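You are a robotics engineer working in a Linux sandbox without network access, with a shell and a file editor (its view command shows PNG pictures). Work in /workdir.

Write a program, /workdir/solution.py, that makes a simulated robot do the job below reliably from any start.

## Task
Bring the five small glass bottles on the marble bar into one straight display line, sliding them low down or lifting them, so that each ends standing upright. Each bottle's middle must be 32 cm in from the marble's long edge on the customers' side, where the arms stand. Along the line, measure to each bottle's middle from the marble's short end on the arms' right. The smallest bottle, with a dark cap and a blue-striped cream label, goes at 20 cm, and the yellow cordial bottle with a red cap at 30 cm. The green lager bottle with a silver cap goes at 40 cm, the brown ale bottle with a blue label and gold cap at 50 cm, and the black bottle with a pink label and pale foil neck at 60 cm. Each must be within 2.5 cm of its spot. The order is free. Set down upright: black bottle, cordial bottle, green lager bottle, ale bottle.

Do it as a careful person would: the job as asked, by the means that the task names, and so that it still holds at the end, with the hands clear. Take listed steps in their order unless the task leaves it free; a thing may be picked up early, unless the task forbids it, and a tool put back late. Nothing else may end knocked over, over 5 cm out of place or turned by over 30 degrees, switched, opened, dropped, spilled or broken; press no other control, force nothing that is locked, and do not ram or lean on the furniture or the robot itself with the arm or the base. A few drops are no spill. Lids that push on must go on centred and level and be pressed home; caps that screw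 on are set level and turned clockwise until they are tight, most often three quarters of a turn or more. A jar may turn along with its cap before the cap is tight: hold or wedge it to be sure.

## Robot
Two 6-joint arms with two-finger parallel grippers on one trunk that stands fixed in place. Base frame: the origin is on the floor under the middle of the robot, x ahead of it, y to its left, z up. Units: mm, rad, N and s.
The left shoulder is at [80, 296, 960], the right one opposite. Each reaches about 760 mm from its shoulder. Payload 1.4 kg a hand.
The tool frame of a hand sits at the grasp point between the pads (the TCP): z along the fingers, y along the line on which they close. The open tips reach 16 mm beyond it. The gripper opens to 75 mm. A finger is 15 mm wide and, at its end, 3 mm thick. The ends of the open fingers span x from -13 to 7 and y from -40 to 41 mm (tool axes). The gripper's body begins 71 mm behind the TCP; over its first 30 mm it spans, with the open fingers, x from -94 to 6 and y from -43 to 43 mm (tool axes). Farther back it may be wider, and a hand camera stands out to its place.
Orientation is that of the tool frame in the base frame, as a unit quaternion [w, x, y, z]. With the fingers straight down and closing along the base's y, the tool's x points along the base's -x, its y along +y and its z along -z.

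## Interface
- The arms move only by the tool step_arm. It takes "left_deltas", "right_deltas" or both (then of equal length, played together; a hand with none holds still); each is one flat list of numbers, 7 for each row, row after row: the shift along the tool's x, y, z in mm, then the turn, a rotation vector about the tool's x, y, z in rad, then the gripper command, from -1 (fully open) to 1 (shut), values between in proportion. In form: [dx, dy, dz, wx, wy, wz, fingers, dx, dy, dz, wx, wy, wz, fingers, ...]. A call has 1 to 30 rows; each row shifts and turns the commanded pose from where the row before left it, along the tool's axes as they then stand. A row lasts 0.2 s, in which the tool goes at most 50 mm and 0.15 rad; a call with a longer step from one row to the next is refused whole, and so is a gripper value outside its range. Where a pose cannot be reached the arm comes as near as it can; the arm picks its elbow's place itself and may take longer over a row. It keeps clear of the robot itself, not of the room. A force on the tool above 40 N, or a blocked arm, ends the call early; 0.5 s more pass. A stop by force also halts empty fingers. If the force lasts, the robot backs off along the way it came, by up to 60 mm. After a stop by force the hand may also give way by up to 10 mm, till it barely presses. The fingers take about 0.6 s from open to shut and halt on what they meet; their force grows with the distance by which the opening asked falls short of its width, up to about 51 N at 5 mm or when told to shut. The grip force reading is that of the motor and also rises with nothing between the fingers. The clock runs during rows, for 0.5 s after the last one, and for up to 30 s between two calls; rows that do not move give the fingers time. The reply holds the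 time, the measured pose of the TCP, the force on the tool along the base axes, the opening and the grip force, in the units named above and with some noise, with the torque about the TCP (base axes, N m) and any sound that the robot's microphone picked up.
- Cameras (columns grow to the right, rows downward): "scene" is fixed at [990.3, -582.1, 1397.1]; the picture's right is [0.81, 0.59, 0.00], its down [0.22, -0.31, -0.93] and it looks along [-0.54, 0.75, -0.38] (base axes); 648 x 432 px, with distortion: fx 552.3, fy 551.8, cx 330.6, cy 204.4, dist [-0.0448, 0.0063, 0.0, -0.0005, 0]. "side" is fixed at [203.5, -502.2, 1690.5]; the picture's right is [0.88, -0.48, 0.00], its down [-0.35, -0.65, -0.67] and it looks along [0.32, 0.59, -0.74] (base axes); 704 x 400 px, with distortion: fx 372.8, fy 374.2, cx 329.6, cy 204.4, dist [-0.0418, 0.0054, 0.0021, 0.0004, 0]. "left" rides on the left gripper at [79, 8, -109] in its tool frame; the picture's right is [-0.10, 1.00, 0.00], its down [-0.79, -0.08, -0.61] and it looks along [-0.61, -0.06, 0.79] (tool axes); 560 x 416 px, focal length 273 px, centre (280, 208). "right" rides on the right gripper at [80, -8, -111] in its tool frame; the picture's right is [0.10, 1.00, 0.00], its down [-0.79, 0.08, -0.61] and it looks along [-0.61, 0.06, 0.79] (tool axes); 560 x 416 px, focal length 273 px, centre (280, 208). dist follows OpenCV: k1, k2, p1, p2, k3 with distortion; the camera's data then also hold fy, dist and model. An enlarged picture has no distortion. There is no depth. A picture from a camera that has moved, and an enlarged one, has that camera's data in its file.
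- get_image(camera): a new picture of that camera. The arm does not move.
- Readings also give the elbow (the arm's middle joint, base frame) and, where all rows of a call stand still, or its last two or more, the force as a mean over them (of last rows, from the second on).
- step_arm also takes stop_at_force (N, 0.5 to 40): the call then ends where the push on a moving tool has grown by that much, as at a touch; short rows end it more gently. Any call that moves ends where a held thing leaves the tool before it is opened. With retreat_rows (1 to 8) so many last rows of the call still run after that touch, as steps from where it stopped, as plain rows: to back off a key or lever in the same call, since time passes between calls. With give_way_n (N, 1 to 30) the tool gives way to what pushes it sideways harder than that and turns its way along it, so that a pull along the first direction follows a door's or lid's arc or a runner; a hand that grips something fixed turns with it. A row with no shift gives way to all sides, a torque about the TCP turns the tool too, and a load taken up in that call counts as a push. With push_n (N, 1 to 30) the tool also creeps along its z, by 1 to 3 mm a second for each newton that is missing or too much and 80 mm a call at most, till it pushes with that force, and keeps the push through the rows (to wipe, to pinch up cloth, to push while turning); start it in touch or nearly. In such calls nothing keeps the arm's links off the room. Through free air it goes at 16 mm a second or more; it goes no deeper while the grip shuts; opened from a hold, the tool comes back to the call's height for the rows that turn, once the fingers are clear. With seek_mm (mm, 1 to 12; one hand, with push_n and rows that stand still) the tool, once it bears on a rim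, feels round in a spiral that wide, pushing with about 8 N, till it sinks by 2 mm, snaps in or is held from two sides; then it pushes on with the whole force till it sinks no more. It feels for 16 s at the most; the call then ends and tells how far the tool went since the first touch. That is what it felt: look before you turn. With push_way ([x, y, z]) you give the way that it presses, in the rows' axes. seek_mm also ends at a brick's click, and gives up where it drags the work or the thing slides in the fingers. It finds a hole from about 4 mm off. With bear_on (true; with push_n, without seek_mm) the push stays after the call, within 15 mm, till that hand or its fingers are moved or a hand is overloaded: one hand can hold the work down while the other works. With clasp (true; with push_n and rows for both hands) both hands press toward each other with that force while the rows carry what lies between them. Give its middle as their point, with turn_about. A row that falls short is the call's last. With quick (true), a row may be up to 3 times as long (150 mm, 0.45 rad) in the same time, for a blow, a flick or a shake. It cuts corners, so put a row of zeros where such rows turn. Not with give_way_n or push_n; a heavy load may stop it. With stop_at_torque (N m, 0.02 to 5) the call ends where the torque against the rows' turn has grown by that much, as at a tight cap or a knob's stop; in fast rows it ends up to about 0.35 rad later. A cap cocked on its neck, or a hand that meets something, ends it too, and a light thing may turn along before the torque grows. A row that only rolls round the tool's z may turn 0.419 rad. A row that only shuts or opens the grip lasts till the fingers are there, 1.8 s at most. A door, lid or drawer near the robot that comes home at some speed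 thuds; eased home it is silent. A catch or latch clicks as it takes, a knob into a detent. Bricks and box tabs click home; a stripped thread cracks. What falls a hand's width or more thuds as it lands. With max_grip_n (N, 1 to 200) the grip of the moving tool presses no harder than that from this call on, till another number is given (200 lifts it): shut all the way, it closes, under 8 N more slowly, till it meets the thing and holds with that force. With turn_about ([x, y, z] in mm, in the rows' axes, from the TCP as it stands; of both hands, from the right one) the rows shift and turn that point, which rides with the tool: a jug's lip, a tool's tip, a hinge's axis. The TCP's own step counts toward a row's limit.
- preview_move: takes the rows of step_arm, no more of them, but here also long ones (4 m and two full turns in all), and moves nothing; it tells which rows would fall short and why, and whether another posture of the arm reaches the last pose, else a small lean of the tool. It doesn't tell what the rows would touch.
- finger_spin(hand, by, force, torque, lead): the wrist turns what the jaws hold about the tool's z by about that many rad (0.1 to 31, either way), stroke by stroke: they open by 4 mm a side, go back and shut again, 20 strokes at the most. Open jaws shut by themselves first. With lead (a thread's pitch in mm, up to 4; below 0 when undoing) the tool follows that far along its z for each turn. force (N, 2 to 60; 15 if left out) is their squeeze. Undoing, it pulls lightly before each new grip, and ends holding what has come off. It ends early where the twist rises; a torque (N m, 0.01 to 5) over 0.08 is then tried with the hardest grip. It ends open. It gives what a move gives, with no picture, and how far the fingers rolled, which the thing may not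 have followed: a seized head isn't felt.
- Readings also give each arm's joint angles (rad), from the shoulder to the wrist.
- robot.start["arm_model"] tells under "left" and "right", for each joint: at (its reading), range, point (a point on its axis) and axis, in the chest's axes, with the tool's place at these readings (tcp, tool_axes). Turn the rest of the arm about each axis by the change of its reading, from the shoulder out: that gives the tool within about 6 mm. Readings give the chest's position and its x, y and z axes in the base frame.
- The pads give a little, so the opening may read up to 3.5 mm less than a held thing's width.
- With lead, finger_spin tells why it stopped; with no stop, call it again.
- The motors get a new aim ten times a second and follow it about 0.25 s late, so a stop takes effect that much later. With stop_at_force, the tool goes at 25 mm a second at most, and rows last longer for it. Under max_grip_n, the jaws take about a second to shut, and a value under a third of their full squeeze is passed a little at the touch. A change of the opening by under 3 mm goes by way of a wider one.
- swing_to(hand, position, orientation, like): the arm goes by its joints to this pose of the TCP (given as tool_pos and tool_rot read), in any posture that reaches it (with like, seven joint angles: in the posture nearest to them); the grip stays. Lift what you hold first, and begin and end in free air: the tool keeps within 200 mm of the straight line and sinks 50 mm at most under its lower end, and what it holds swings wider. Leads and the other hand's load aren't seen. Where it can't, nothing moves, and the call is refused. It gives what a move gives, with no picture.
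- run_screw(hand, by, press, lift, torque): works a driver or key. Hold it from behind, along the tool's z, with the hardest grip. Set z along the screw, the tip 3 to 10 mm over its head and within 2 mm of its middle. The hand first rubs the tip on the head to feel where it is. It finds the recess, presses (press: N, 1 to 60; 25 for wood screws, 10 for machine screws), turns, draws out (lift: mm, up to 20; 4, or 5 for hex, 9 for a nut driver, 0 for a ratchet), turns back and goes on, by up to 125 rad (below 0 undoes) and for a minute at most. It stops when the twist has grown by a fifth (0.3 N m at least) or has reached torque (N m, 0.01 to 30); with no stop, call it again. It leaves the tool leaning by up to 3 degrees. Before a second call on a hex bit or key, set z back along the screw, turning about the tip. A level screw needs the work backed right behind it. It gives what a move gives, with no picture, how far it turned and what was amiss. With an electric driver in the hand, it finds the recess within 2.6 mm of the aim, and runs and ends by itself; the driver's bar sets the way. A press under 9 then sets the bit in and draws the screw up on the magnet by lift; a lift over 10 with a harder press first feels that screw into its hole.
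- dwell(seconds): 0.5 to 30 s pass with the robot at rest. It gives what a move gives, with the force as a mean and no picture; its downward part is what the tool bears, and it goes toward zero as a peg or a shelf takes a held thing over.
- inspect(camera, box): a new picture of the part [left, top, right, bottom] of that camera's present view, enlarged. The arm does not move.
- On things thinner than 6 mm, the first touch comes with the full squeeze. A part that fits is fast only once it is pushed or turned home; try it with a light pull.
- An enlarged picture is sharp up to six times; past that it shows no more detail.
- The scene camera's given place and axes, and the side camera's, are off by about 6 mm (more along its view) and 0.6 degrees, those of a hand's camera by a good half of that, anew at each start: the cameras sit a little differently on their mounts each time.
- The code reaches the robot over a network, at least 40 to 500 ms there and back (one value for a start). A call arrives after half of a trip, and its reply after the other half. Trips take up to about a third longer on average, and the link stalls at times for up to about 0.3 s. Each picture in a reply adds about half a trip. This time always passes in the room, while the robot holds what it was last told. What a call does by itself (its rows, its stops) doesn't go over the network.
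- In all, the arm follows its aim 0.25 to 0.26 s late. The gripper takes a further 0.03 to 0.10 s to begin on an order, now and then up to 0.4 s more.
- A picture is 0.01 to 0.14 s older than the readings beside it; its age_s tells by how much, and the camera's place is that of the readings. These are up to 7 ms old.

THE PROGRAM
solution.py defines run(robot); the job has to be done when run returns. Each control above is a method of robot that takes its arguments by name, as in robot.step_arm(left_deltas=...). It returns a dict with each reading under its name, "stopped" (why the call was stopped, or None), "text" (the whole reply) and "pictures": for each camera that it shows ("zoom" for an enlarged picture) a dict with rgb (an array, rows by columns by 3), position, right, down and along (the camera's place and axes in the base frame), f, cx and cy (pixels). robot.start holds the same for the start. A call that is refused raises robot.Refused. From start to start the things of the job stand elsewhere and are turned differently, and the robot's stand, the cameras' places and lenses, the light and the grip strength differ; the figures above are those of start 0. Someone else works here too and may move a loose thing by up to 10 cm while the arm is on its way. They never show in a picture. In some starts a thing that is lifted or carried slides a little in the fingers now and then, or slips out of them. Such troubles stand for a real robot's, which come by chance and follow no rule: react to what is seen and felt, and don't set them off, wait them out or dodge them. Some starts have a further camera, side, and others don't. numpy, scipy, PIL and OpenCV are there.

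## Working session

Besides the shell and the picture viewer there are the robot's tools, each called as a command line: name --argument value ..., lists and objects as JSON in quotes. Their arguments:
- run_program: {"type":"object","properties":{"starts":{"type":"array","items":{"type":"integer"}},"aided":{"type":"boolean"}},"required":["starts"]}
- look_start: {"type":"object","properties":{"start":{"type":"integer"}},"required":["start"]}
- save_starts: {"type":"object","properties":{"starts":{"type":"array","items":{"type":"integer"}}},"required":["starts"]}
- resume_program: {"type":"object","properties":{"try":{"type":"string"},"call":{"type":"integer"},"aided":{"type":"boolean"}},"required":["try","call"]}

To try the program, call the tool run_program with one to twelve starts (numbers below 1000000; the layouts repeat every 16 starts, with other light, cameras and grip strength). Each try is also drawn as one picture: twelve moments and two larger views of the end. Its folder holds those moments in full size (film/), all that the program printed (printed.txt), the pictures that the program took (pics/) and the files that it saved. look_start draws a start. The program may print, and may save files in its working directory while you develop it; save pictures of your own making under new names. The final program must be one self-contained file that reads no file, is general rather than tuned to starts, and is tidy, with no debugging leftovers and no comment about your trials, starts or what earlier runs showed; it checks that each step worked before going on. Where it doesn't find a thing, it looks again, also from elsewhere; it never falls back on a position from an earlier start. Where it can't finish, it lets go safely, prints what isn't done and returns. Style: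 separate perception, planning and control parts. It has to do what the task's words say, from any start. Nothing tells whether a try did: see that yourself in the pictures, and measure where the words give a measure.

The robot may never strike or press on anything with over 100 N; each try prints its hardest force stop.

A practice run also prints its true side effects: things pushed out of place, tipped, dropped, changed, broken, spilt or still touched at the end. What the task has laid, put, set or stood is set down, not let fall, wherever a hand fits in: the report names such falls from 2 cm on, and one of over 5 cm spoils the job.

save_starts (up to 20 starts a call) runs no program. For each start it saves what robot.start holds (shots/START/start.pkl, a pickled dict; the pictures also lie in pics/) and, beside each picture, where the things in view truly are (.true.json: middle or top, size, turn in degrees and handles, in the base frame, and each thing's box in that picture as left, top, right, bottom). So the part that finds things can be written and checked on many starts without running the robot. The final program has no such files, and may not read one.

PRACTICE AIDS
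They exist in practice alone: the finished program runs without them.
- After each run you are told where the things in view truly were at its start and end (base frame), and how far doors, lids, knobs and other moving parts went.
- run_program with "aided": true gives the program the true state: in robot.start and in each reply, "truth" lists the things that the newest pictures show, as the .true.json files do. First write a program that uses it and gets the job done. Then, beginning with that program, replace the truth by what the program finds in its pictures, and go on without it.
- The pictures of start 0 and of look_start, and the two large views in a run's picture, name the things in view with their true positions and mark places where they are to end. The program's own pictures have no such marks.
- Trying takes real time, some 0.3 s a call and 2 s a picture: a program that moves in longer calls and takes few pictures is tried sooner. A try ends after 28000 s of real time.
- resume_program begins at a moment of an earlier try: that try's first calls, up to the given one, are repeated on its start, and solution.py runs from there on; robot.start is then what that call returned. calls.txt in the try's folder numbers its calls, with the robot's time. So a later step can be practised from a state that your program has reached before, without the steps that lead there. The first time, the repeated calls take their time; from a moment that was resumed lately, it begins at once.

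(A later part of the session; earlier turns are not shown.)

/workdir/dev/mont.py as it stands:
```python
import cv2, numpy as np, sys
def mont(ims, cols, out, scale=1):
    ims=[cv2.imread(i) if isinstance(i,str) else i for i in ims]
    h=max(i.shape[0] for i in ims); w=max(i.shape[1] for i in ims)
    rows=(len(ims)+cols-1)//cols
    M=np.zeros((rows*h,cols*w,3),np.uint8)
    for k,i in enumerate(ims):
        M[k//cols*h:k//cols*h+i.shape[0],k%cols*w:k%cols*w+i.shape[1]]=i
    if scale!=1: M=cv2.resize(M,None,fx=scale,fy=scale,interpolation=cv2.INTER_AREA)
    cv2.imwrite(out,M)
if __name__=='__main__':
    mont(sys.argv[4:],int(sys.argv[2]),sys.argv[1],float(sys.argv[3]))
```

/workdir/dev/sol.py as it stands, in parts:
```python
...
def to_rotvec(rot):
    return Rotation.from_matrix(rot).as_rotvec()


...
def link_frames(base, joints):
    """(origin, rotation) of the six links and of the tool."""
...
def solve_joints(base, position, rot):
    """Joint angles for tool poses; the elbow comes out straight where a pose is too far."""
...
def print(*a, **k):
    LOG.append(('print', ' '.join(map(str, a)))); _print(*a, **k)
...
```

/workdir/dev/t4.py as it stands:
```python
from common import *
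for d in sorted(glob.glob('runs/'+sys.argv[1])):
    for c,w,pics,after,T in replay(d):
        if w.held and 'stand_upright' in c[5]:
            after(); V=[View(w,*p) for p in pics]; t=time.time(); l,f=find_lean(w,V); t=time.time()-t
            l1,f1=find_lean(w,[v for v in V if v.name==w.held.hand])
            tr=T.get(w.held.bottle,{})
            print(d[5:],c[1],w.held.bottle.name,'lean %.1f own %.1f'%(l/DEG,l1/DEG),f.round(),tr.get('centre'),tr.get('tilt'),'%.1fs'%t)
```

```bash
cd /workdir && sed -n 185,350p src/20_percept.py; df -h /workdir | tail -1; du -sh runs
```

```text
            frames = self.world.frames(hand, read)
            position, rot = frames[6]
            finger = FINGER_HULL - (0, (FULL_OPENING - self.widths[hand]) / 2, 0)
            for hull in (finger, finger * (1, -1, 1), PALM_HULL):
                pixels, depth = self.project(position + hull @ rot.T)
                if depth.min() > 10:
                    shapes.append((depth.min(), pixels))
            if hand != self.name:
                ring = heading(np.linspace(0, 2 * np.pi, 12, endpoint=False)) @ self.axes.T
                for centre, radius in zip(*arm_balls(frames, jaws=False)):
                    pixels, depth = self.project(centre + radius * ring)
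                    if depth[0] > 2 * radius:
                        shapes.append((depth[0], pixels))
        self.past_robot = self.free_depth = self.depth_map(shapes)
        if held := self.world.held:
            foot = self.world.foot_in_hand(held.hand, held.stance, self.postures[held.hand])[0]
            pixels, depth = self.project(bottle_outline(held.bottle, foot, self.eye, 12)[0])
            if depth.min() > 10:
                self.free_depth = self.depth_map(shapes + [(depth.min(), pixels)])

    def depth_map(self, shapes):
        free = np.full(self.rgb.shape[:2], 1e5, np.float32)
        for depth, pixels in sorted(shapes, key=lambda shape: -shape[0]):
            cv2.fillConvexPoly(free, cv2.convexHull(pixels.astype(np.int32)), float(depth))
        free[[0, -1]] = free[:, [0, -1]] = 0
        return cv2.erode(free, np.ones((7, 7)))

    def sees(self, pixels, depth, free=None):
        free = self.free_depth if free is None else free
        return (depth > 30) & (depth < self.sample(free, pixels, cv2.INTER_NEAREST))

    def find_lines(self):
        """Straight edges: normal of the plane through each, ray to its middle, length."""
        grey = np.uint8(255 * (self.rgb.mean(2) / 255) ** 0.6)
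        found = cv2.createLineSegmentDetector(0, 1.0).detect(grey)[0]
        ends = np.zeros((0, 2, 2)) if found is None else found.reshape(-1, 2, 2).astype(float)
        length = np.linalg.norm(ends[:, 0] - ends[:, 1], axis=1)
        column, row = np.clip(ends.mean(1), 0, np.array(grey.shape[::-1]) - 1).astype(int).T
        keep = (length > 18) & (self.free_depth[row, column] > 1e4)
        if not keep.any():
            return np.zeros((0, 3)), np.zeros((0, 3)), np.zeros(0)
        flat = (ends[keep] - self.centre) / self.focal
        flat = cv2.undistortPoints(flat.reshape(-1, 1, 2), np.eye(3), self.dist).reshape(-1, 2, 2)
        rays = unit(np.dstack([flat, np.ones(flat.shape[:2])]))
        return unit(np.cross(rays[:, 0], rays[:, 1])), unit(rays.sum(1)), length[keep]

    def line_misfit(self, axes):
        """Angle of each line against each room axis, for camera axes given in the room."""
        normals, rays, _ = self.lines
        return np.abs(axes @ normals.T) / np.sqrt(1.02 - (axes @ rays.T) ** 2)

    def squareness(self, axes):
        """Length of the lines that run with the room's axes."""
        return np.exp(-0.5 * (self.line_misfit(axes).min(-2) / 0.018) ** 2) @ self.lines[2]

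    def edge_offsets(self, points, normals, window):
        """Along each normal: pixels to the best edge within the window, its weight, mm a pixel."""
        shift = self.project(points + normals)[0] - self.project(points)[0]
        scale = 1 / np.maximum(np.linalg.norm(shift, axis=1), 1e-3)
        steps = np.arange(-window - 1, window + 1.1, 0.5)
        probes = points[:, None] + normals[:, None] * (scale[:, None] * steps)[..., None]
        colours = self.sample(self.rgb, self.project(probes)[0])
        contrast = np.linalg.norm(colours[:, 2:] - colours[:, :-2], axis=2)
        contrast /= 2 * np.sqrt(colours.mean((1, 2)) + 8)[:, None]
        before, here, after = contrast[:, :-2], contrast[:, 1:-1], contrast[:, 2:]
        peaks = here * ((here >= before) & (here >= after))
        best = (np.sqrt(peaks) * np.exp(-0.5 * (steps[2:-2] / window) ** 2)).argmax(1)
        at = np.arange(len(points)), best
        curve = np.minimum(before[at] - 2 * here[at] + after[at], -1e-6)
        offset = steps[2:-2][best] + np.clip(0.25 * (before[at] - after[at]) / curve, -0.25, 0.25)
        return offset, np.clip(peaks[at] - 0.2, 0, 1) ** 2, scale


def bottle_outline(bottle, feet, eye, spacing):
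    """Points and normals of a bottle's silhouette as seen from an eye, for each foot."""
    feet = np.asarray(feet)[..., None, :]
    to_eye = eye - feet
    front = unit(to_eye * (1, 1, 0))
    side = np.cross(UP, front)
    z = np.tile(np.arange(7, bottle.height - 3, spacing), 2)
    way = np.repeat([1, -1], len(z) // 2)
    radius = bottle.radius_at(z)
    flare = (bottle.radius_at(z + 3) - bottle.radius_at(z - 3)) / 6
    cos = (radius + flare * (to_eye[..., 2] - z)) / np.linalg.norm(to_eye[..., :2], axis=-1)
    cos = np.clip(cos, -0.7, 0.7)
    out = cos[..., None] * front + (way * np.sqrt(1 - cos ** 2))[..., None] * side
    points = [feet + radius[:, None] * out + z[:, None] * UP]
    normals = [out - flare[:, None] * UP]
    from_above = np.where(to_eye[..., 2:] > bottle.height, -1, 1)
    for level, rim, facing, vertical in ((1, bottle.radius - 1.5, 1, -1),
                                         (bottle.height, bottle.profile[-1][1], from_above, 1)):
        angles = np.linspace(-1.1, 1.1, 2 + int(2.2 * rim / spacing))[:, None]
        out = facing * np.cos(angles) * front + np.sin(angles) * side
        points.append(feet + rim * out + level * UP)
        normal = np.cross(np.cross(UP, out), points[-1] - eye)
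        normals.append(normal * np.sign((normal * (out + vertical * UP)).sum(-1, keepdims=True)))
    return np.concatenate(points, -2), unit(np.concatenate(normals, -2))


def bottle_face(bottle, feet, eye):
    """Points spread over the side of a bottle that faces an eye, and their heights."""
    feet = np.asarray(feet)[..., None, :]
    front = unit((eye - feet) * (1, 1, 0))
    z, across = np.array([(z, across) for z in np.linspace(4, bottle.height - 4, 15)
                          for across in (-0.65, 0, 0.65)]).T
    out = np.sqrt(1 - across ** 2)[:, None] * front + across[:, None] * np.cross(UP, front)
    return feet + bottle.radius_at(z)[:, None] * out + z[:, None] * UP, z


def hidden_by(bottle, foot, eye, points, margin=0.0):
    """Which points lie behind a standing bottle, as seen from an eye."""
    rays = points - eye
    run = np.linalg.norm(rays[..., :2], axis=-1) + 1e-6
    nearest = rays[..., :2] @ (foot - eye)[:2] / run
    hidden = np.zeros(run.shape, bool)
    for ahead in (-0.8, 0, 0.45):
        share = (nearest + ahead * bottle.radius) / run
        x, y, z = np.moveaxis(eye + share[..., None] * rays - foot, -1, 0)
        hidden |= ((share > 0) & (share < 1) & (z > -margin) & (z < bottle.height + margin)
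                   & (np.hypot(x, y) < bottle.radius_at(z) + margin))
    return hidden


def straight_edge(first, last, outward, eye, spacing):
    """Points and silhouette normals along a straight edge."""
    count = max(2, int(np.linalg.norm(last - first) / spacing))
    points = first + (last - first) * ((np.arange(count) + 0.5) / count)[:, None]
    normals = unit(np.cross(last - first, points - eye))
    return points, normals * np.where(normals @ outward < 0, -1, 1)[:, None]


def line_terms(world, view, slack):
    """Residuals that ask the picture's straight edges to run with the room's axes."""
    normals, rays, length = view.lines
    room = turn(2, world["bar"][3])
    axis = room.T[view.line_misfit(room.T @ view.axes).argmin(0)]
    normals, rays = normals @ view.axes.T, rays @ view.axes.T
    sigma = np.hypot(0.003, 1.5 / length ** 1.5 + 0.12 / length)
    sigma *= np.sqrt(1.02 - (rays * axis).sum(1) ** 2)
    residual = (normals * axis).sum(1) / sigma
    by_camera = np.hstack([0 * axis, np.cross(normals, axis)]) / sigma[:, None]
    by_world = by_camera @ view.slope
    by_world[:, world.index["bar"].stop - 1] -= by_camera[:, 5]
    yield residual, by_world, by_camera * view.play, np.full(len(length), 0.4), 1.5 * slack


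def outline_terms(world, view, window):
    """Residuals, in pixels, between the model's outlines and the picture's edges."""
    outlines = [(b, *bottle_outline(b, world.foot(b), view.eye, 6)) for b in world.standing]
    if world.bar_found:
        depth = world["depth"][0]
        corners = world.from_bar([(0, 1300, 0), (0, 0, 0), (depth, 0, 0), (depth, 900, 0)])
        outlines += [("bar", *straight_edge(a, b, np.cross(b - a, UP), view.eye, 15))
                     for a, b in zip(corners, corners[1:])]
    for thing, points, normals in outlines:
        seen = view.sees(*view.project(points))
        for other in world.standing:
            if other is not thing:
                seen &= ~hidden_by(other, world.foot(other), view.eye, points, 4)
        if not seen.any():
            continue
        points, normals = points[seen], normals[seen]
        near = np.median(view.focal[0] / view.project(points)[1])
        reach = window * max(1, round(near))
        residual, weight, scale = view.edge_offsets(points, normals, reach)
        normals = normals / scale[:, None]
/dev/vda        252G  2.5G   79G   4% /
923M	runs
```

run_program --starts '[7,0,2,3,5,8,12,14]' --aided true

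```text
start 7: the program ran to its end; ended at 389 s after 373 calls; force stops 0; side effects: none; picture: runs/018_start7/film.png
truly, at the start (base frame, mm): sealed dash bottle middle [577.0, -156.0, 1030.0], turned -26.0 degrees; marble bar serving end top [800.0, 500.0, 945.0], turned -90.0 degrees; sealed cordial bottle middle [663.0, 25.0, 1053.0], turned 39.0 degrees; sealed beer bottle middle [505.0, 124.0, 1059.0], turned -13.0 degrees; sealed ale bottle middle [693.0, 231.0, 1059.0], turned -177.0 degrees; sealed sparkling wine bottle middle [544.0, 295.0, 1070.0], turned 130.0 degrees
truly, at the end (base frame, mm): sealed dash bottle middle [767.0, -201.0, 1030.0], turned -34.0 degrees; marble bar serving end top [800.0, 500.0, 945.0], turned -90.0 degrees; sealed cordial bottle middle [766.0, -99.0, 1053.0], turned 20.0 degrees; sealed beer bottle middle [753.0, 4.0, 1059.0], turned -16.0 degrees; sealed ale bottle middle [765.0, 99.0, 1059.0], turned 135.0 degrees; sealed sparkling wine bottle middle [766.0, 199.0, 1070.0], turned 123.0 degrees
Starting over: the lager bottle is not firmly in the right hand.
[0, 3, 15, 4, 3]

start 0: the program ran to its end; ended at 368 s after 367 calls; force stops 0; side effects: none; picture: runs/018_start0/film.png
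truly, at the start (base frame, mm): sealed dash bottle middle [647.0, -110.0, 1030.0], turned -129.0 degrees; marble bar serving end top [750.0, 450.0, 945.0], turned -90.0 degrees; sealed cordial bottle middle [514.0, -51.0, 1053.0], turned 83.0 degrees; sealed beer bottle middle [529.0, 35.0, 1059.0], turned -111.0 degrees; sealed ale bottle middle [482.0, 230.0, 1059.0], turned 119.0 degrees; sealed sparkling wine bottle middle [708.0, 269.0, 1070.0], turned -21.0 degrees
truly, at the end (base frame, mm): sealed dash bottle middle [716.0, -249.0, 1030.0], turned -168.0 degrees; marble bar serving end top [750.0, 450.0, 945.0], turned -90.0 degrees; sealed cordial bottle middle [720.0, -150.0, 1053.0], turned 10.0 degrees; sealed beer bottle middle [718.0, -52.0, 1059.0], turned -146.0 degrees; sealed ale bottle middle [718.0, 49.0, 1059.0], turned 83.0 degrees; sealed sparkling wine bottle middle [717.0, 151.0, 1070.0], turned -28.0 degrees
Starting over: the cordial bottle is not firmly in the right hand.
[4, 3, 1, 2, 5]

start 2: the program ran to its end; ended at 514 s after 332 calls; force stops 0; side effects: none; picture: runs/018_start2/film.png
truly, at the start (base frame, mm): sealed dash bottle middle [567.0, -202.0, 1030.0], turned 106.0 degrees; marble bar serving end top [750.0, 550.0, 945.0], turned -90.0 degrees; sealed cordial bottle middle [602.0, -121.0, 1053.0], turned -162.0 degrees; sealed beer bottle middle [635.0, 19.0, 1059.0], turned 103.0 degrees; sealed ale bottle middle [445.0, 102.0, 1059.0], turned 68.0 degrees; sealed sparkling wine bottle middle [527.0, 236.0, 1070.0], turned 59.0 degrees
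truly, at the end (base frame, mm): sealed dash bottle middle [716.0, -154.0, 1030.0], turned 106.0 degrees; marble bar serving end top [750.0, 550.0, 945.0], turned -90.0 degrees; sealed cordial bottle middle [717.0, -52.0, 1053.0], turned -118.0 degrees; sealed beer bottle middle [710.0, 49.0, 1059.0], turned 127.0 degrees; sealed ale bottle middle [713.0, 151.0, 1059.0], turned 95.0 degrees; sealed sparkling wine bottle middle [714.0, 244.0, 1070.0], turned 62.0 degrees
[5, 2, 9, 6, 8]

start 3: the program ran to its end; ended at 343 s after 319 calls; force stops 0; side effects: none; picture: runs/018_start3/film.png
truly, at the start (base frame, mm): sealed dash bottle middle [655.0, -180.0, 1030.0], turned -84.0 degrees; sealed cordial bottle middle [539.0, -65.0, 1053.0], turned -125.0 degrees; sealed beer bottle middle [513.0, 35.0, 1059.0], turned 10.0 degrees; sealed ale bottle middle [577.0, 211.0, 1059.0], turned -83.0 degrees; sealed sparkling wine bottle middle [657.0, 314.0, 1070.0], turned -163.0 degrees
truly, at the end (base frame, mm): sealed dash bottle middle [717.0, -151.0, 1030.0], turned -81.0 degrees; marble bar serving end top [750.0, 550.0, 945.0], turned -90.0 degrees; sealed cordial bottle middle [717.0, -50.0, 1053.0], turned -141.0 degrees; sealed beer bottle middle [715.0, 45.0, 1059.0], turned 42.0 degrees; sealed ale bottle middle [715.0, 149.0, 1059.0], turned -87.0 degrees; sealed sparkling wine bottle middle [713.0, 254.0, 1070.0], turned -174.0 degrees
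Starting over: stopped in row 4 (left hand): the arm was blocked; the commanded pose is now the measured one.
Starting over: stopped in row 4 (left hand): the arm was blocked; the commanded pose is now the measured one.
Starting over: stopped in row 4 (right hand): the arm was blocked; the commanded pose is now the measured one.
[1, 1, 5, 2, 6]

start 5: the program crashed; ended at 766 s after 717 calls; force stops 0; side effects: bottle cordial is still touched; picture: runs/018_start5/film.png
truly, at the start (base frame, mm): sealed dash bottle middle [514.0, -112.0, 1030.0], turned 166.0 degrees; marble bar serving end top [750.0, 450.0, 945.0], turned -90.0 degrees; sealed cordial bottle middle [695.0, -13.0, 1053.0], turned -94.0 degrees; sealed beer bottle middle [500.0, 11.0, 1059.0], turned 134.0 degrees; sealed ale bottle middle [693.0, 128.0, 1059.0], turned -136.0 degrees; sealed sparkling wine bottle middle [550.0, 279.0, 1070.0], turned -110.0 degrees
truly, at the end (base frame, mm): sealed dash bottle middle [716.0, -250.0, 1030.0], turned 150.0 degrees; marble bar serving end top [750.0, 450.0, 945.0], turned -90.0 degrees; sealed cordial bottle middle [661.0, -68.0, 1076.0], turned -111.0 degrees; sealed beer bottle middle [500.0, 11.0, 1059.0], turned 134.0 degrees; sealed ale bottle middle [693.0, 128.0, 1059.0], turned -136.0 degrees; sealed sparkling wine bottle middle [550.0, 279.0, 1070.0], turned -110.0 degrees
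the commanded pose is now the measured one.
Starting over: stopped in row 9 (right hand): the arm was blocked; the commanded pose is now the measured one.
Starting over: stopped in row 5 (right hand): the arm was blocked; the commanded pose is now the measured one.
Starting over: stopped in row 5 (right hand): the arm was blocked; the commanded pose is now the measured one.
Starting over: stopped in row 5 (right hand): the arm was blocked; the commanded pose is now the measured one.
Starting over: stopped in row 9 (right hand): the arm was blocked; the commanded pose is now the measured one.
Starting over: stopped in row 9 (right hand): the arm was blocked; the commanded pose is now the measured one.
Starting over: stopped in row 5 (right hand): the arm was blocked; the commanded pose is now the measured one.
Starting over: stopped in row 5 (right hand): the arm was blocked; the commanded pose is now the measured one.
Starting over: stopped in row 5 (right hand): the arm was blocked; the commanded pose is now the measured one.
Starting over: stopped in row 5 (right hand): the arm was blocked; the commanded pose is now the measured one.
Starting over: stopped in row 5 (right hand): the arm was blocked; the commanded pose is now the measured one.
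Starting over: stopped in row 5 (right hand): the arm was blocked; the commanded pose is now the measured one.
Traceback (most recent call last):
  File "solution.py", line 1536, in run
    try: _run(Spy(robot))
         ~~~~^^^^^^^^^^^^
  File "solution.py", line 1499, in run
    Job(robot).run()
    ~~~~~~~~~~~~~~^^
  File "solution.py", line 1494, in run
    self.withdraw(hand)
    ~~~~~~~~~~~~~^^^^^^
  File "solution.py", line 1389, in withdraw
    self.transit(hand, posture)
    ~~~~~~~~~~~~^^^^^^^^^^^^^^^
  File "solution.py", line 1382, in transit
    arm.follow(leg, FREE_SPEED)
    ~~~~~~~~~~^^^^^^^^^^^^^^^^^
  File "solution.py", line 1270, in follow
    self.send([self.aim_for(goal) for goal in goals])
    ~~~~~~~~~^^^^^^^^^^^^^^^^^^^^^^^^^^^^^^^^^^^^^^^^
  File "solution.py", line 1226, in send
    raise Interrupted(self.reply["stopped"] or f"the {self.hand} arm fell short")
<run_path>.Interrupted: stopped in row 8 (right hand): the arm was blocked; the commanded pose is now the measured one

start 8: the program ran to its end; ended at 842 s after 791 calls; force stops 0; side effects: bottle stout tipped; bottle stout is still touched; picture: runs/018_start8/film.png
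truly, at the start (base frame, mm): sealed dash bottle middle [342.0, -231.0, 1030.0], turned -13.0 degrees; marble bar serving end top [650.0, 350.0, 945.0], turned -90.0 degrees; sealed cordial bottle middle [482.0, -184.0, 1053.0], turned -58.0 degrees; sealed beer bottle middle [593.0, -77.0, 1059.0], turned -7.0 degrees; sealed ale bottle middle [601.0, 132.0, 1059.0], turned -165.0 degrees; sealed sparkling wine bottle middle [414.0, 162.0, 1070.0], turned 12.0 degrees
truly, at the end (base frame, mm): sealed dash bottle middle [614.0, -349.0, 1030.0], turned -30.0 degrees; marble bar serving end top [650.0, 350.0, 945.0], turned -90.0 degrees; sealed cordial bottle middle [616.0, -248.0, 1053.0], turned -86.0 degrees; sealed beer bottle middle [620.0, -143.0, 1059.0], turned -22.0 degrees; sealed ale bottle middle [217.0, -230.0, 1174.0], turned 156.0 degrees; sealed sparkling wine bottle middle [414.0, 162.0, 1070.0], turned 12.0 degrees
he commanded pose is now the measured one.
Starting over: stopped in row 9 (right hand): the arm was blocked; the commanded pose is now the measured one.
Starting over: stopped in row 5 (right hand): the arm was blocked; the commanded pose is now the measured one.
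Starting over: stopped in row 4 (right hand): the arm was blocked; the commanded pose is now the measured one.
Starting over: stopped in row 9 (right hand): the arm was blocked; the commanded pose is now the measured one.
Starting over: stopped in row 5 (right hand): the arm was blocked; the commanded pose is now the measured one.
Starting over: stopped in row 5 (right hand): the arm was blocked; the commanded pose is now the measured one.
Starting over: stopped in row 5 (right hand): the arm was blocked; the commanded pose is now the measured one.
Starting over: stopped in row 5 (right hand): the arm was blocked; the commanded pose is now the measured one.
Starting over: stopped in row 5 (right hand): the arm was blocked; the commanded pose is now the measured one.
Starting over: stopped in row 1 (right hand): the arm was blocked; the commanded pose is now the measured one.
Starting over: stopped in row 9 (right hand): the arm was blocked; the commanded pose is now the measured one.
Starting over: stopped in row 9 (right hand): the arm was blocked; the commanded pose is now the measured one.
Starting over: stopped in row 5 (right hand): the arm was blocked; the commanded pose is now the measured one.
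Starting over: stopped in row 5 (right hand): the arm was blocked; the commanded pose is now the measured one.
Starting over: stopped in row 5 (right hand): the arm was blocked; the commanded pose is now the measured one.
Starting over: stopped in row 5 (right hand): the arm was blocked; the commanded pose is now the measured one.
Starting over: stopped in row 5 (right hand): the arm was blocked; the commanded pose is now the measured one.
Starting over: stopped in row 5 (right hand): the arm was blocked; the commanded pose is now the measured one.
Starting over: stopped in row 5 (right hand): the arm was blocked; the commanded pose is now the measured one.
Starting over: stopped in row 9 (right hand): the arm was blocked; the commanded pose is now the measured one.
Starting over: stopped in row 5 (right hand): the arm was blocked; the commanded pose is now the measured one.
Starting over: stopped in row 5 (right hand): the arm was blocked; the commanded pose is now the measured one.
[7, 4, 5, 233]

start 12: the program ran to its end; ended at 350 s after 342 calls; force stops 0; side effects: none; picture: runs/018_start12/film.png
truly, at the start (base frame, mm): sealed dash bottle middle [481.0, -261.0, 1030.0], turned 93.0 degrees; sealed cordial bottle middle [441.0, -176.0, 1053.0], turned 103.0 degrees; sealed beer bottle middle [476.0, -60.0, 1059.0], turned 173.0 degrees; sealed ale bottle middle [418.0, 67.0, 1059.0], turned -10.0 degrees; sealed sparkling wine bottle middle [510.0, 120.0, 1070.0], turned 40.0 degrees
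truly, at the end (base frame, mm): sealed dash bottle middle [617.0, -251.0, 1030.0], turned 80.0 degrees; marble bar serving end top [650.0, 450.0, 945.0], turned -90.0 degrees; sealed cordial bottle middle [616.0, -152.0, 1053.0], turned 91.0 degrees; sealed beer bottle middle [616.0, -50.0, 1059.0], turned 174.0 degrees; sealed ale bottle middle [618.0, 46.0, 1059.0], turned 21.0 degrees; sealed sparkling wine bottle middle [613.0, 149.0, 1070.0], turned 92.0 degrees
[2, 3, 2, 4, 6]

start 14: the program ran to its end; ended at 574 s after 404 calls; force stops 0; side effects: none; picture: runs/018_start14/film.png
truly, at the start (base frame, mm): sealed dash bottle middle [589.0, 186.0, 1030.0], turned -161.0 degrees; marble bar serving end top [800.0, 700.0, 945.0], turned -90.0 degrees; sealed cordial bottle middle [539.0, 372.0, 1053.0], turned -35.0 degrees; sealed beer bottle middle [727.0, 423.0, 1059.0], turned 22.0 degrees; sealed ale bottle middle [509.0, 497.0, 1059.0], turned 141.0 degrees; sealed sparkling wine bottle middle [665.0, 556.0, 1070.0], turned 50.0 degrees
truly, at the end (base frame, mm): sealed dash bottle middle [758.0, -1.0, 1030.0], turned -174.0 degrees; marble bar serving end top [800.0, 700.0, 945.0], turned -90.0 degrees; sealed cordial bottle middle [766.0, 101.0, 1053.0], turned -59.0 degrees; sealed beer bottle middle [766.0, 198.0, 1059.0], turned 18.0 degrees; sealed ale bottle middle [768.0, 299.0, 1059.0], turned 122.0 degrees; sealed sparkling wine bottle middle [763.0, 397.0, 1070.0], turned 23.0 degrees
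Starting over: stopped in row 5 (right hand): the arm was blocked; the commanded pose is now the measured one.
Starting over: the small bottle is not firmly in the right hand.
Starting over: the lager bottle is not firmly in the left hand.
[9, 3, 2, 3, 4]
```

```bash
cd /workdir && for s in 5 8 3 14 7 0; do echo == $s; python dev/lg.py 018_start$s 0 2000 | grep -n -B1 'Starting over' | grep -v Starting | grep -v '^--' | head -4 | cut -c1-260; done; python dev/t4.py '018_*' | awk '{print}' | head -70
```

```text
== 5
72-109 131 r carry n4 [ 695  -34 1076] e [ 1.   6.  -6.5] [0.3 0.6 1.3] aim [-3 -8 69] -9.4 F [-2  0  0] w 53.8 52 stopped in row 4 (right hand): the arm was blocked; the commanded pose is now the measured one 
87-135 158 r carry/bear n9 [ 691  -25 1068] e [0.6 0.3 2.6] [ 0.1 -0.  -0.2] aim [ 2  3 51] -8.3 F [ 0 -1  0] w 53.8 52 stopped in row 9 (right hand): the arm was blocked; the commanded pose is now the measured one 
98-160 184 r carry/bear n9 [ 690  -25 1068] e [-0.3  0.1  3.4] [-0.3 -0.2  0. ] aim [ 3  2 53] -8.5 F [-1  0 -1] w 53.8 52 stopped in row 9 (right hand): the arm was blocked; the commanded pose is now the measured one 
111-185 210 r carry/bear n9 [ 690  -25 1068] e [-0.2  0.1  4. ] [-0.1 -0.2  0.1] aim [ 2  2 53] -8.5 F [ 0  0 -1] w 53.8 52 stopped in row 9 (right hand): the arm was blocked; the commanded pose is now the measured one 
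== 8
88-119 146 r carry/go n5 [ 616 -247 1065] e [-2.   0.5 -4.3] [ 0.3  1.5 -0.1] aim [ 7 -2 65] -12.5 F [-1  0 -1] w 53.8 56 stopped in row 5 (right hand): the arm was blocked; the commanded pose is now the measured one 
137-228 260 r carry/bear n9 [ 593  141 1065] e [-0.1 -1.4  3.8] [-0.4 -0.3 -0.2] aim [ 3  4 53] -8.4 F [ 0 -1  0] w 58.6 56 stopped in row 9 (right hand): the arm was blocked; the commanded pose is now the measured one 
149-254 288 r carry/go n5 [ 593  140 1073] e [ 0.6 -0.9 -5.7] [-0.   0.  -0.1] aim [-1  3 68] -8.8 F [-1 -1 -1] w 58.4 56 stopped in row 5 (right hand): the arm was blocked; the commanded pose is now the measured one 
168-287 321 r carry n4 [ 596  108 1073] e [ 0.8  6.5 -4.9] [0.4 0.7 1. ] aim [-2 -9 67] -9.7 F [-4  0 -1] w 58.6 56 stopped in row 4 (right hand): the arm was blocked; the commanded pose is now the measured one 
== 3
66-105 125 l carry/go n4 [ 719  147 1060] e [-1.5 -1.  -4.3] [ 0.1  1.5 -0.2] aim [ 5 -1 67] -11.4 F [0 1 0] w 57.2 51 stopped in row 4 (left hand): the arm was blocked; the commanded pose is now the measured one 
93-151 171 l carry/go n4 [ 718  248 1058] e [-2.1  2.2 -0.8] [0.3 1.  0.3] aim [ 6 -5 64] -11.2 F [-1  0  0] w 59.1 51 stopped in row 4 (left hand): the arm was blocked; the commanded pose is now the measured one 
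123-199 222 r carry n4 [ 637  -64 1060] e [-0.7  0.  -4.6] [-0.1  1.9  0.1] aim [ 6  2 65] -11.5 F [2 0 0] w 54.5 51 stopped in row 4 (right hand): the arm was blocked; the commanded pose is now the measured one 
== 14
21-38 70 r carry/go n5 [ 576  185 1081] e [ 0.5  0.4 -8.4] [0.1 1.  0.1] aim [-4  1 60] -7.8 F [0 0 0] w 46.5 55 stopped in row 5 (right hand): the arm was blocked; the commanded pose is now the measured one 
62-85 134 r carry n4 [ 753   -3 1082] e [ 0.8  4.  11.9] [ 0.2 -1.9  0.5] aim [-3 -7 30] -4.4 F [-6  0 -3] w 46.2 55  
209-272 394 l carry n1 [ 666  263 1042] e [ 8.9  1.1 31.4] [ 0.1 -5.3  0.8] aim [ 0 -2 32] -5.1 F [ 3  0 -2] w 50.4 53  
== 7
101-153 171 r carry n4 [ 530  108 1061] e [ 3.1  4.6 48.5] [ 0.4 -8.2  0.8] aim [-1 -6 14] -1.9 F [-2  1  0] w 33.9 55  
== 0
156-237 241 r carry n4 [ 544  -62 1054] e [ 1.9  4.6 22.7] [ 0.6 -3.9  1.3] aim [ 6 -5 26] -5.0 F [-3  1 -5] w 54.4 51  
018_start0 66 small bottle lean 1.5 own 1.5 [ 721. -249.  944.] [717.0, -249.0, 1030.0] 1 0.5s
018_start0 133 ale bottle lean 1.5 own 4.5 [723.  51. 944.] [720.0, 47.0, 1059.0] 1 0.8s
018_start0 193 black bottle lean 1.5 own 4.5 [719. 154. 944.] [719.0, 151.0, 1070.0] 1 0.8s
018_start0 242 cordial bottle lean 3.0 own 13.5 [539. -69. 945.] [534.0, -64.0, 1054.0] 5 0.7s
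018_start0 293 cordial bottle lean 0.0 own 0.0 [ 722. -149.  944.] [719.0, -150.0, 1053.0] 1 0.7s
018_start0 352 lager bottle lean 1.5 own 4.5 [722. -49. 944.] [719.0, -51.0, 1059.0] 1 0.7s
018_start12 68 black bottle lean 0.0 own 0.0 [625. 150. 944.] [615.0, 148.0, 1070.0] 1 0.7s
018_start12 131 lager bottle lean 0.0 own 0.0 [625. -49. 943.] [618.0, -50.0, 1059.0] 1 0.6s
018_start12 199 small bottle lean 1.5 own 0.0 [ 625. -250.  944.] [617.0, -251.0, 1030.0] 0 0.4s
018_start12 265 cordial bottle lean 1.5 own 1.5 [ 623. -152.  944.] [618.0, -152.0, 1053.0] 1 0.6s
018_start12 323 ale bottle lean 0.0 own 0.0 [625.  49. 943.] [619.0, 46.0, 1059.0] 1 0.7s
018_start14 43 small bottle lean 1.5 own 10.5 [590. 186. 946.] [588.0, 187.0, 1030.0] 1 0.5s
018_start14 90 small bottle lean 0.0 own 6.0 [763.   1. 945.] [758.0, 0.0, 1030.0] 0 0.5s
018_start14 150 cordial bottle lean 1.5 own 3.0 [770. 103. 946.] [767.0, 99.0, 1053.0] 1 0.6s
018_start14 220 ale bottle lean 0.0 own 0.0 [774. 302. 945.] [769.0, 298.0, 1059.0] 1 0.7s
018_start14 277 lager bottle lean 1.5 own 3.0 [651. 259. 946.] [651.0, 262.0, 1059.0] 1 0.6s
018_start14 327 black bottle lean 1.5 own 4.5 [769. 400. 946.] [766.0, 396.0, 1071.0] 1 0.7s
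018_start14 389 lager bottle lean 1.5 own 1.5 [771. 198. 946.] [768.0, 196.0, 1060.0] 1 0.6s
018_start2 62 black bottle lean 1.5 own 4.5 [721. 249. 945.] [716.0, 243.0, 1070.0] 1 0.7s
018_start2 125 lager bottle lean 1.5 own 3.0 [719.  54. 945.] [712.0, 48.0, 1059.0] 1 0.7s
018_start2 198 cordial bottle lean 1.5 own -4.5 [722. -47. 945.] [719.0, -51.0, 1053.0] 1 0.6s
018_start2 255 small bottle lean 1.5 own 0.0 [ 722. -150.  945.] [717.0, -154.0, 1030.0] 1 0.5s
018_start2 317 ale bottle lean 1.5 own 3.0 [719. 157. 945.] [716.0, 150.0, 1060.0] 1 0.7s
018_start3 55 small bottle lean 1.5 own 7.5 [ 716. -155.  946.] [719.0, -152.0, 1030.0] 1 0.5s
018_start3 110 ale bottle lean 1.5 own 1.5 [716. 147. 946.] [718.0, 149.0, 1059.0] 1 0.6s
018_start3 156 black bottle lean 1.5 own 1.5 [712. 252. 946.] [715.0, 253.0, 1071.0] 1 0.8s
018_start3 204 cordial bottle lean 3.0 own 3.0 [624. -71. 947.] [633.0, -66.0, 1053.0] 2 0.6s
018_start3 241 cordial bottle lean 0.0 own 1.5 [715. -53. 945.] [718.0, -50.0, 1053.0] 1 0.6s
018_start3 304 lager bottle lean 0.0 own 0.0 [715.  42. 945.] [716.0, 45.0, 1059.0] 0 0.6s
018_start5 64 small bottle lean 0.0 own 0.0 [ 716. -247.  945.] [717.0, -249.0, 1030.0] 1 0.5s
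018_start5 114 cordial bottle lean 1.5 own 1.5 [694. -26. 946.] [698.0, -28.0, 1053.0] 1 0.7s
018_start5 140 cordial bottle lean 1.5 own 0.0 [692. -26. 946.] [696.0, -28.0, 1053.0] 0 0.7s
018_start5 165 cordial bottle lean 1.5 own 0.0 [691. -27. 946.] [696.0, -28.0, 1053.0] 0 0.6s
018_start5 190 cordial bottle lean 1.5 own 1.5 [691. -26. 946.] [696.0, -28.0, 1053.0] 0 0.6s
018_start5 216 cordial bottle lean 1.5 own -1.5 [692. -25. 946.] [695.0, -28.0, 1053.0] 1 0.6s
018_start5 242 cordial bottle lean 1.5 own 1.5 [689. -26. 946.] [693.0, -28.0, 1053.0] 1 0.6s
018_start5 269 cordial bottle lean 1.5 own 0.0 [686. -28. 946.] [691.0, -29.0, 1053.0] 1 0.6s
018_start5 296 cordial bottle lean 1.5 own 0.0 [684. -28. 946.] [689.0, -30.0, 1053.0] 1 0.7s
018_start5 323 cordial bottle lean 1.5 own 0.0 [683. -27. 946.] [687.0, -30.0, 1053.0] 1 0.6s
018_start5 348 cordial bottle lean 0.0 own 0.0 [684. -27. 945.] [686.0, -31.0, 1053.0] 0 0.6s
018_start5 379 cordial bottle lean 1.5 own 0.0 [682. -28. 946.] [685.0, -31.0, 1053.0] 1 0.6s
018_start5 406 cordial bottle lean 1.5 own -3.0 [679. -28. 946.] [683.0, -31.0, 1053.0] 1 0.6s
018_start5 431 cordial bottle lean 1.5 own 3.0 [677. -31. 946.] [681.0, -32.0, 1053.0] 0 0.6s
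018_start5 457 cordial bottle lean 1.5 own 0.0 [676. -30. 946.] [681.0, -32.0, 1053.0] 0 0.6s
018_start5 484 cordial bottle lean 1.5 own 0.0 [675. -31. 946.] [680.0, -32.0, 1053.0] 1 0.6s
018_start5 511 cordial bottle lean 1.5 own 0.0 [674. -32. 946.] [679.0, -33.0, 1053.0] 0 0.6s
018_start5 537 cordial bottle lean 0.0 own -1.5 [676. -29. 945.] [678.0, -33.0, 1053.0] 0 0.6s
018_start5 562 cordial bottle lean 0.0 own 0.0 [677. -29. 945.] [679.0, -33.0, 1053.0] 0 0.6s
018_start5 588 cordial bottle lean 1.5 own 0.0 [673. -30. 946.] [678.0, -33.0, 1053.0] 1 0.6s
018_start5 614 cordial bottle lean 1.5 own -3.0 [672. -31. 946.] [676.0, -33.0, 1053.0] 1 0.6s
018_start5 641 cordial bottle lean 1.5 own 0.0 [668. -33. 946.] [673.0, -34.0, 1053.0] 1 0.6s
018_start5 667 cordial bottle lean 1.5 own 1.5 [667. -33. 946.] [672.0, -34.0, 1053.0] 1 0.6s
018_start5 693 cordial bottle lean 1.5 own 0.0 [665. -33. 946.] [670.0, -35.0, 1053.0] 1 0.6s
018_start7 61 small bottle lean 0.0 own 1.5 [ 775. -206.  944.] [768.0, -201.0, 1030.0] 1 0.5s
018_start7 113 cordial bottle lean 1.5 own 1.5 [ 770. -103.  944.] [767.0, -99.0, 1053.0] 1 0.6s
018_start7 158 lager bottle lean -1.5 own 10.5 [520. 115. 944.] [512.0, 114.0, 1060.0] 4 0.7s
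018_start7 220 lager bottle lean 1.5 own 9.0 [759.   1. 944.] [755.0, 4.0, 1059.0] 1 0.6s
018_start7 289 ale bottle lean 1.5 own 3.0 [770.  97. 944.] [766.0, 98.0, 1059.0] 1 0.6s
018_start7 358 black bottle lean 0.0 own 4.5 [774. 198. 943.] [766.0, 198.0, 1070.0] 0 0.8s
018_start8 64 small bottle lean 3.0 own 4.5 [ 611. -347.  946.] [615.0, -350.0, 1030.0] 2 0.6s
018_start8 124 cordial bottle lean 1.5 own 0.0 [ 614. -247.  945.] [618.0, -249.0, 1053.0] 1 0.7s
018_start8 177 lager bottle lean 1.5 own 1.5 [ 617. -142.  946.] [621.0, -144.0, 1059.0] 1 0.7s
018_start8 233 ale bottle lean 1.5 own 1.5 [599. 132. 946.] [601.0, 132.0, 1059.0] 0 0.7s
018_start8 259 ale bottle lean 1.5 own 0.0 [598. 131. 946.] [601.0, 132.0, 1059.0] 0 0.7s
018_start8 292 ale bottle lean 1.5 own 1.5 [595. 107. 946.] [599.0, 108.0, 1059.0] 1 0.7s
018_start8 318 ale bottle lean 0.0 own 0.0 [596. 109. 945.] [597.0, 108.0, 1059.0] 0 0.7s
018_start8 344 ale bottle lean 1.5 own 1.5 [592. 108. 946.] [596.0, 108.0, 1059.0] 1 0.7s
018_start8 370 ale bottle lean 1.5 own 1.5 [591. 105. 946.] [595.0, 107.0, 1059.0] 1 0.6s
018_start8 396 ale bottle lean 1.5 own -4.5 [589. 105. 946.] [592.0, 106.0, 1059.0] 1 0.7s
018_start8 422 ale bottle lean 1.5 own 3.0 [586. 104. 946.] [591.0, 105.0, 1059.0] 1 0.7s
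```

```bash
cd /workdir && cat > dev/t5.py <<'E'
from common import *
rows=[]
for d in sorted(glob.glob('runs/01[5-9]_*')+glob.glob('runs/02*')):
    try: L=pickle.load(open(d+'/log.pkl','rb'))
    except Exception: continue
    for e in L:
        if e[0]=='call': c=e
        if e[0]=='arm' and len(e)>8:
            r=c[4]; h=e[1]; base=np.array([60,300. if h=='left' else -300,960]); q=e[7]; qa=solve_joints(base,*e[3]); p,R=link_frames(base,q)[6]
            rows.append((d[5:],c[1],bool(r['stopped'] and 'blocked' in r['stopped']),np.linalg.norm(e[3][0]-p),np.linalg.norm(to_rotvec(e[3][1]@R.T)),qa-q,q,qa,len(c[3][h+'_deltas'])//7,c[5][-3] if len(c[5])>2 else '',r['stopped']))
pickle.dump(rows,open('dev/blk.pkl','wb'))
np.set_printoptions(precision=3)
B=[r for r in rows if r[2]]; N=[r for r in rows if not r[2]]
print(len(B),len(N))
seen=set()
for r in B:
    key=(r[0],round(r[3]/5),r[8])
    if key in seen: continue
    seen.add(key); print(r[0],r[1],'%.0f %.3f'%r[3:5],r[5],r[6].round(2),r[8],r[10][:18])
print('max unblocked', max(r[3] for r in N),max(r[4] for r in N),np.max([np.abs(r[5]) for r in N],0))
for k in (1,2,3):
  for r in sorted(N,key=lambda r:-abs(r[5][k]))[:4]: print('  ',r[0],r[1],'%.0f %.3f'%r[3:5],r[5],r[6].round(2),r[8])
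E
python dev/t5.py
```

```text
53 1953
017_start9 279 64 0.206 [-0.004 -0.028 -0.029 -0.151  0.01  -0.005] [ 0.19  0.3   1.84 -0.41  0.36  0.08] 5 stopped in row 5 (
018_start14 38 60 0.136 [ 0.002 -0.042 -0.033 -0.061  0.001 -0.002] [ 0.76  0.84  1.09 -0.39  0.03 -0.  ] 5 stopped in row 5 (
018_start3 105 67 0.200 [-0.002 -0.036 -0.019 -0.145  0.001  0.003] [-0.23  0.72  1.19 -0.18  0.01  0.06] 4 stopped in row 4 (
018_start5 109 70 0.167 [-0.007 -0.06  -0.016 -0.088  0.023  0.   ] [ 0.37  0.77  1.09 -0.2  -0.18 -0.09] 4 stopped in row 4 (
018_start5 135 51 0.145 [ 0.004 -0.027 -0.018 -0.1    0.     0.003] [ 0.36  0.77  1.1  -0.21 -0.23 -0.11] 9 stopped in row 9 (
018_start5 160 53 0.149 [ 0.003 -0.024 -0.029 -0.097  0.002  0.009] [ 0.36  0.76  1.11 -0.22 -0.23 -0.12] 9 stopped in row 9 (
018_start5 211 66 0.153 [ 0.001 -0.04  -0.051 -0.062 -0.005  0.003] [ 0.36  0.76  1.12 -0.21 -0.22 -0.11] 5 stopped in row 5 (
018_start5 264 69 0.162 [ 0.001 -0.042 -0.05  -0.071 -0.003  0.005] [ 0.36  0.74  1.15 -0.22 -0.23 -0.11] 5 stopped in row 5 (
018_start5 374 66 0.150 [ 0.004 -0.045 -0.046 -0.06   0.004  0.007] [ 0.36  0.71  1.2  -0.25 -0.23 -0.11] 1 stopped in row 1 (
018_start5 717 146 0.402 [-0.006 -0.092 -0.064 -0.245  0.007 -0.006] [ 0.32  0.58  1.21 -0.01 -0.22 -0.16] 8 stopped in row 8 (
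018_start8 119 65 0.219 [-0.003 -0.03  -0.027 -0.16   0.007  0.004] [ 0.21  0.28  1.84 -0.4   0.4   0.07] 5 stopped in row 5 (
018_start8 228 53 0.148 [ 0.004 -0.025 -0.028 -0.093 -0.003  0.018] [ 0.68  0.78  1.08 -0.18 -0.03 -0.01] 9 stopped in row 9 (
018_start8 254 68 0.154 [ 0.004 -0.046 -0.046 -0.062  0.002  0.005] [ 0.68  0.78  1.07 -0.17 -0.03 -0.  ] 5 stopped in row 5 (
018_start8 287 68 0.171 [-0.01  -0.055 -0.017 -0.097  0.015 -0.001] [ 0.68  0.7   1.2  -0.21  0.09  0.03] 4 stopped in row 4 (
018_start8 313 58 0.162 [ 0.006 -0.027 -0.031 -0.104 -0.003  0.003] [ 0.67  0.69  1.22 -0.24  0.03  0.01] 9 stopped in row 9 (
018_start8 474 67 0.160 [ 0.001 -0.049 -0.036 -0.075 -0.003 -0.   ] [ 0.66  0.64  1.3  -0.25 -0.04 -0.  ] 1 stopped in row 1 (
max unblocked 71.77174752105935 0.2130911132692038 [0.039 0.068 0.165 0.158 0.04  0.025]
   018_start14 384 62 0.169 [ 0.004 -0.068  0.037 -0.138  0.011  0.001] [-0.16  1.07  0.56  0.16 -0.11 -0.  ] 5
   018_start14 321 72 0.202 [-0.002 -0.064  0.019 -0.156  0.013 -0.001] [0.2  1.14 0.42 0.25 0.31 0.08] 4
   018_start0 128 64 0.163 [-0.008 -0.064  0.006 -0.107  0.004 -0.004] [-0.26  1.08  0.53  0.16  0.49  0.06] 6
   018_start14 263 69 0.188 [-0.002 -0.062 -0.008 -0.117  0.005 -0.01 ] [ 0.05  0.55  1.46 -0.22 -0.12  0.  ] 4
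   017_start1 230 61 0.162 [ 0.003  0.031 -0.165 -0.031  0.016 -0.006] [ 0.61  1.16  0.45 -0.1   0.55  0.01] 12
   017_start4 297 30 0.084 [ 0.002  0.028 -0.098 -0.014  0.001 -0.   ] [ 0.4   1.23  0.34 -0.01 -0.02 -0.04] 10
   018_start7 107 71 0.186 [-0.004 -0.007 -0.093 -0.085  0.014 -0.001] [0.3  1.13 0.49 0.07 0.16 0.03] 4
   017_start7 170 70 0.187 [-0.007 -0.01  -0.082 -0.095 -0.015 -0.   ] [-0.41  1.19  0.42 -0.01 -0.06 -0.03] 12
   018_start14 320 70 0.204 [-0.005 -0.055  0.01  -0.158  0.024 -0.002] [0.23 1.   0.67 0.14 0.26 0.08] 4
   018_start14 144 68 0.190 [-0.003 -0.06   0.028 -0.158  0.005 -0.002] [-0.28  1.22  0.28  0.22 -0.02  0.03] 4
   018_start12 260 62 0.204 [-0.003 -0.024 -0.023 -0.156  0.01   0.002] [ 0.31  0.41  1.68 -0.29  0.25  0.08] 5
   018_start14 321 72 0.202 [-0.002 -0.064  0.019 -0.156  0.013 -0.001] [0.2  1.14 0.42 0.25 0.31 0.08] 4
```

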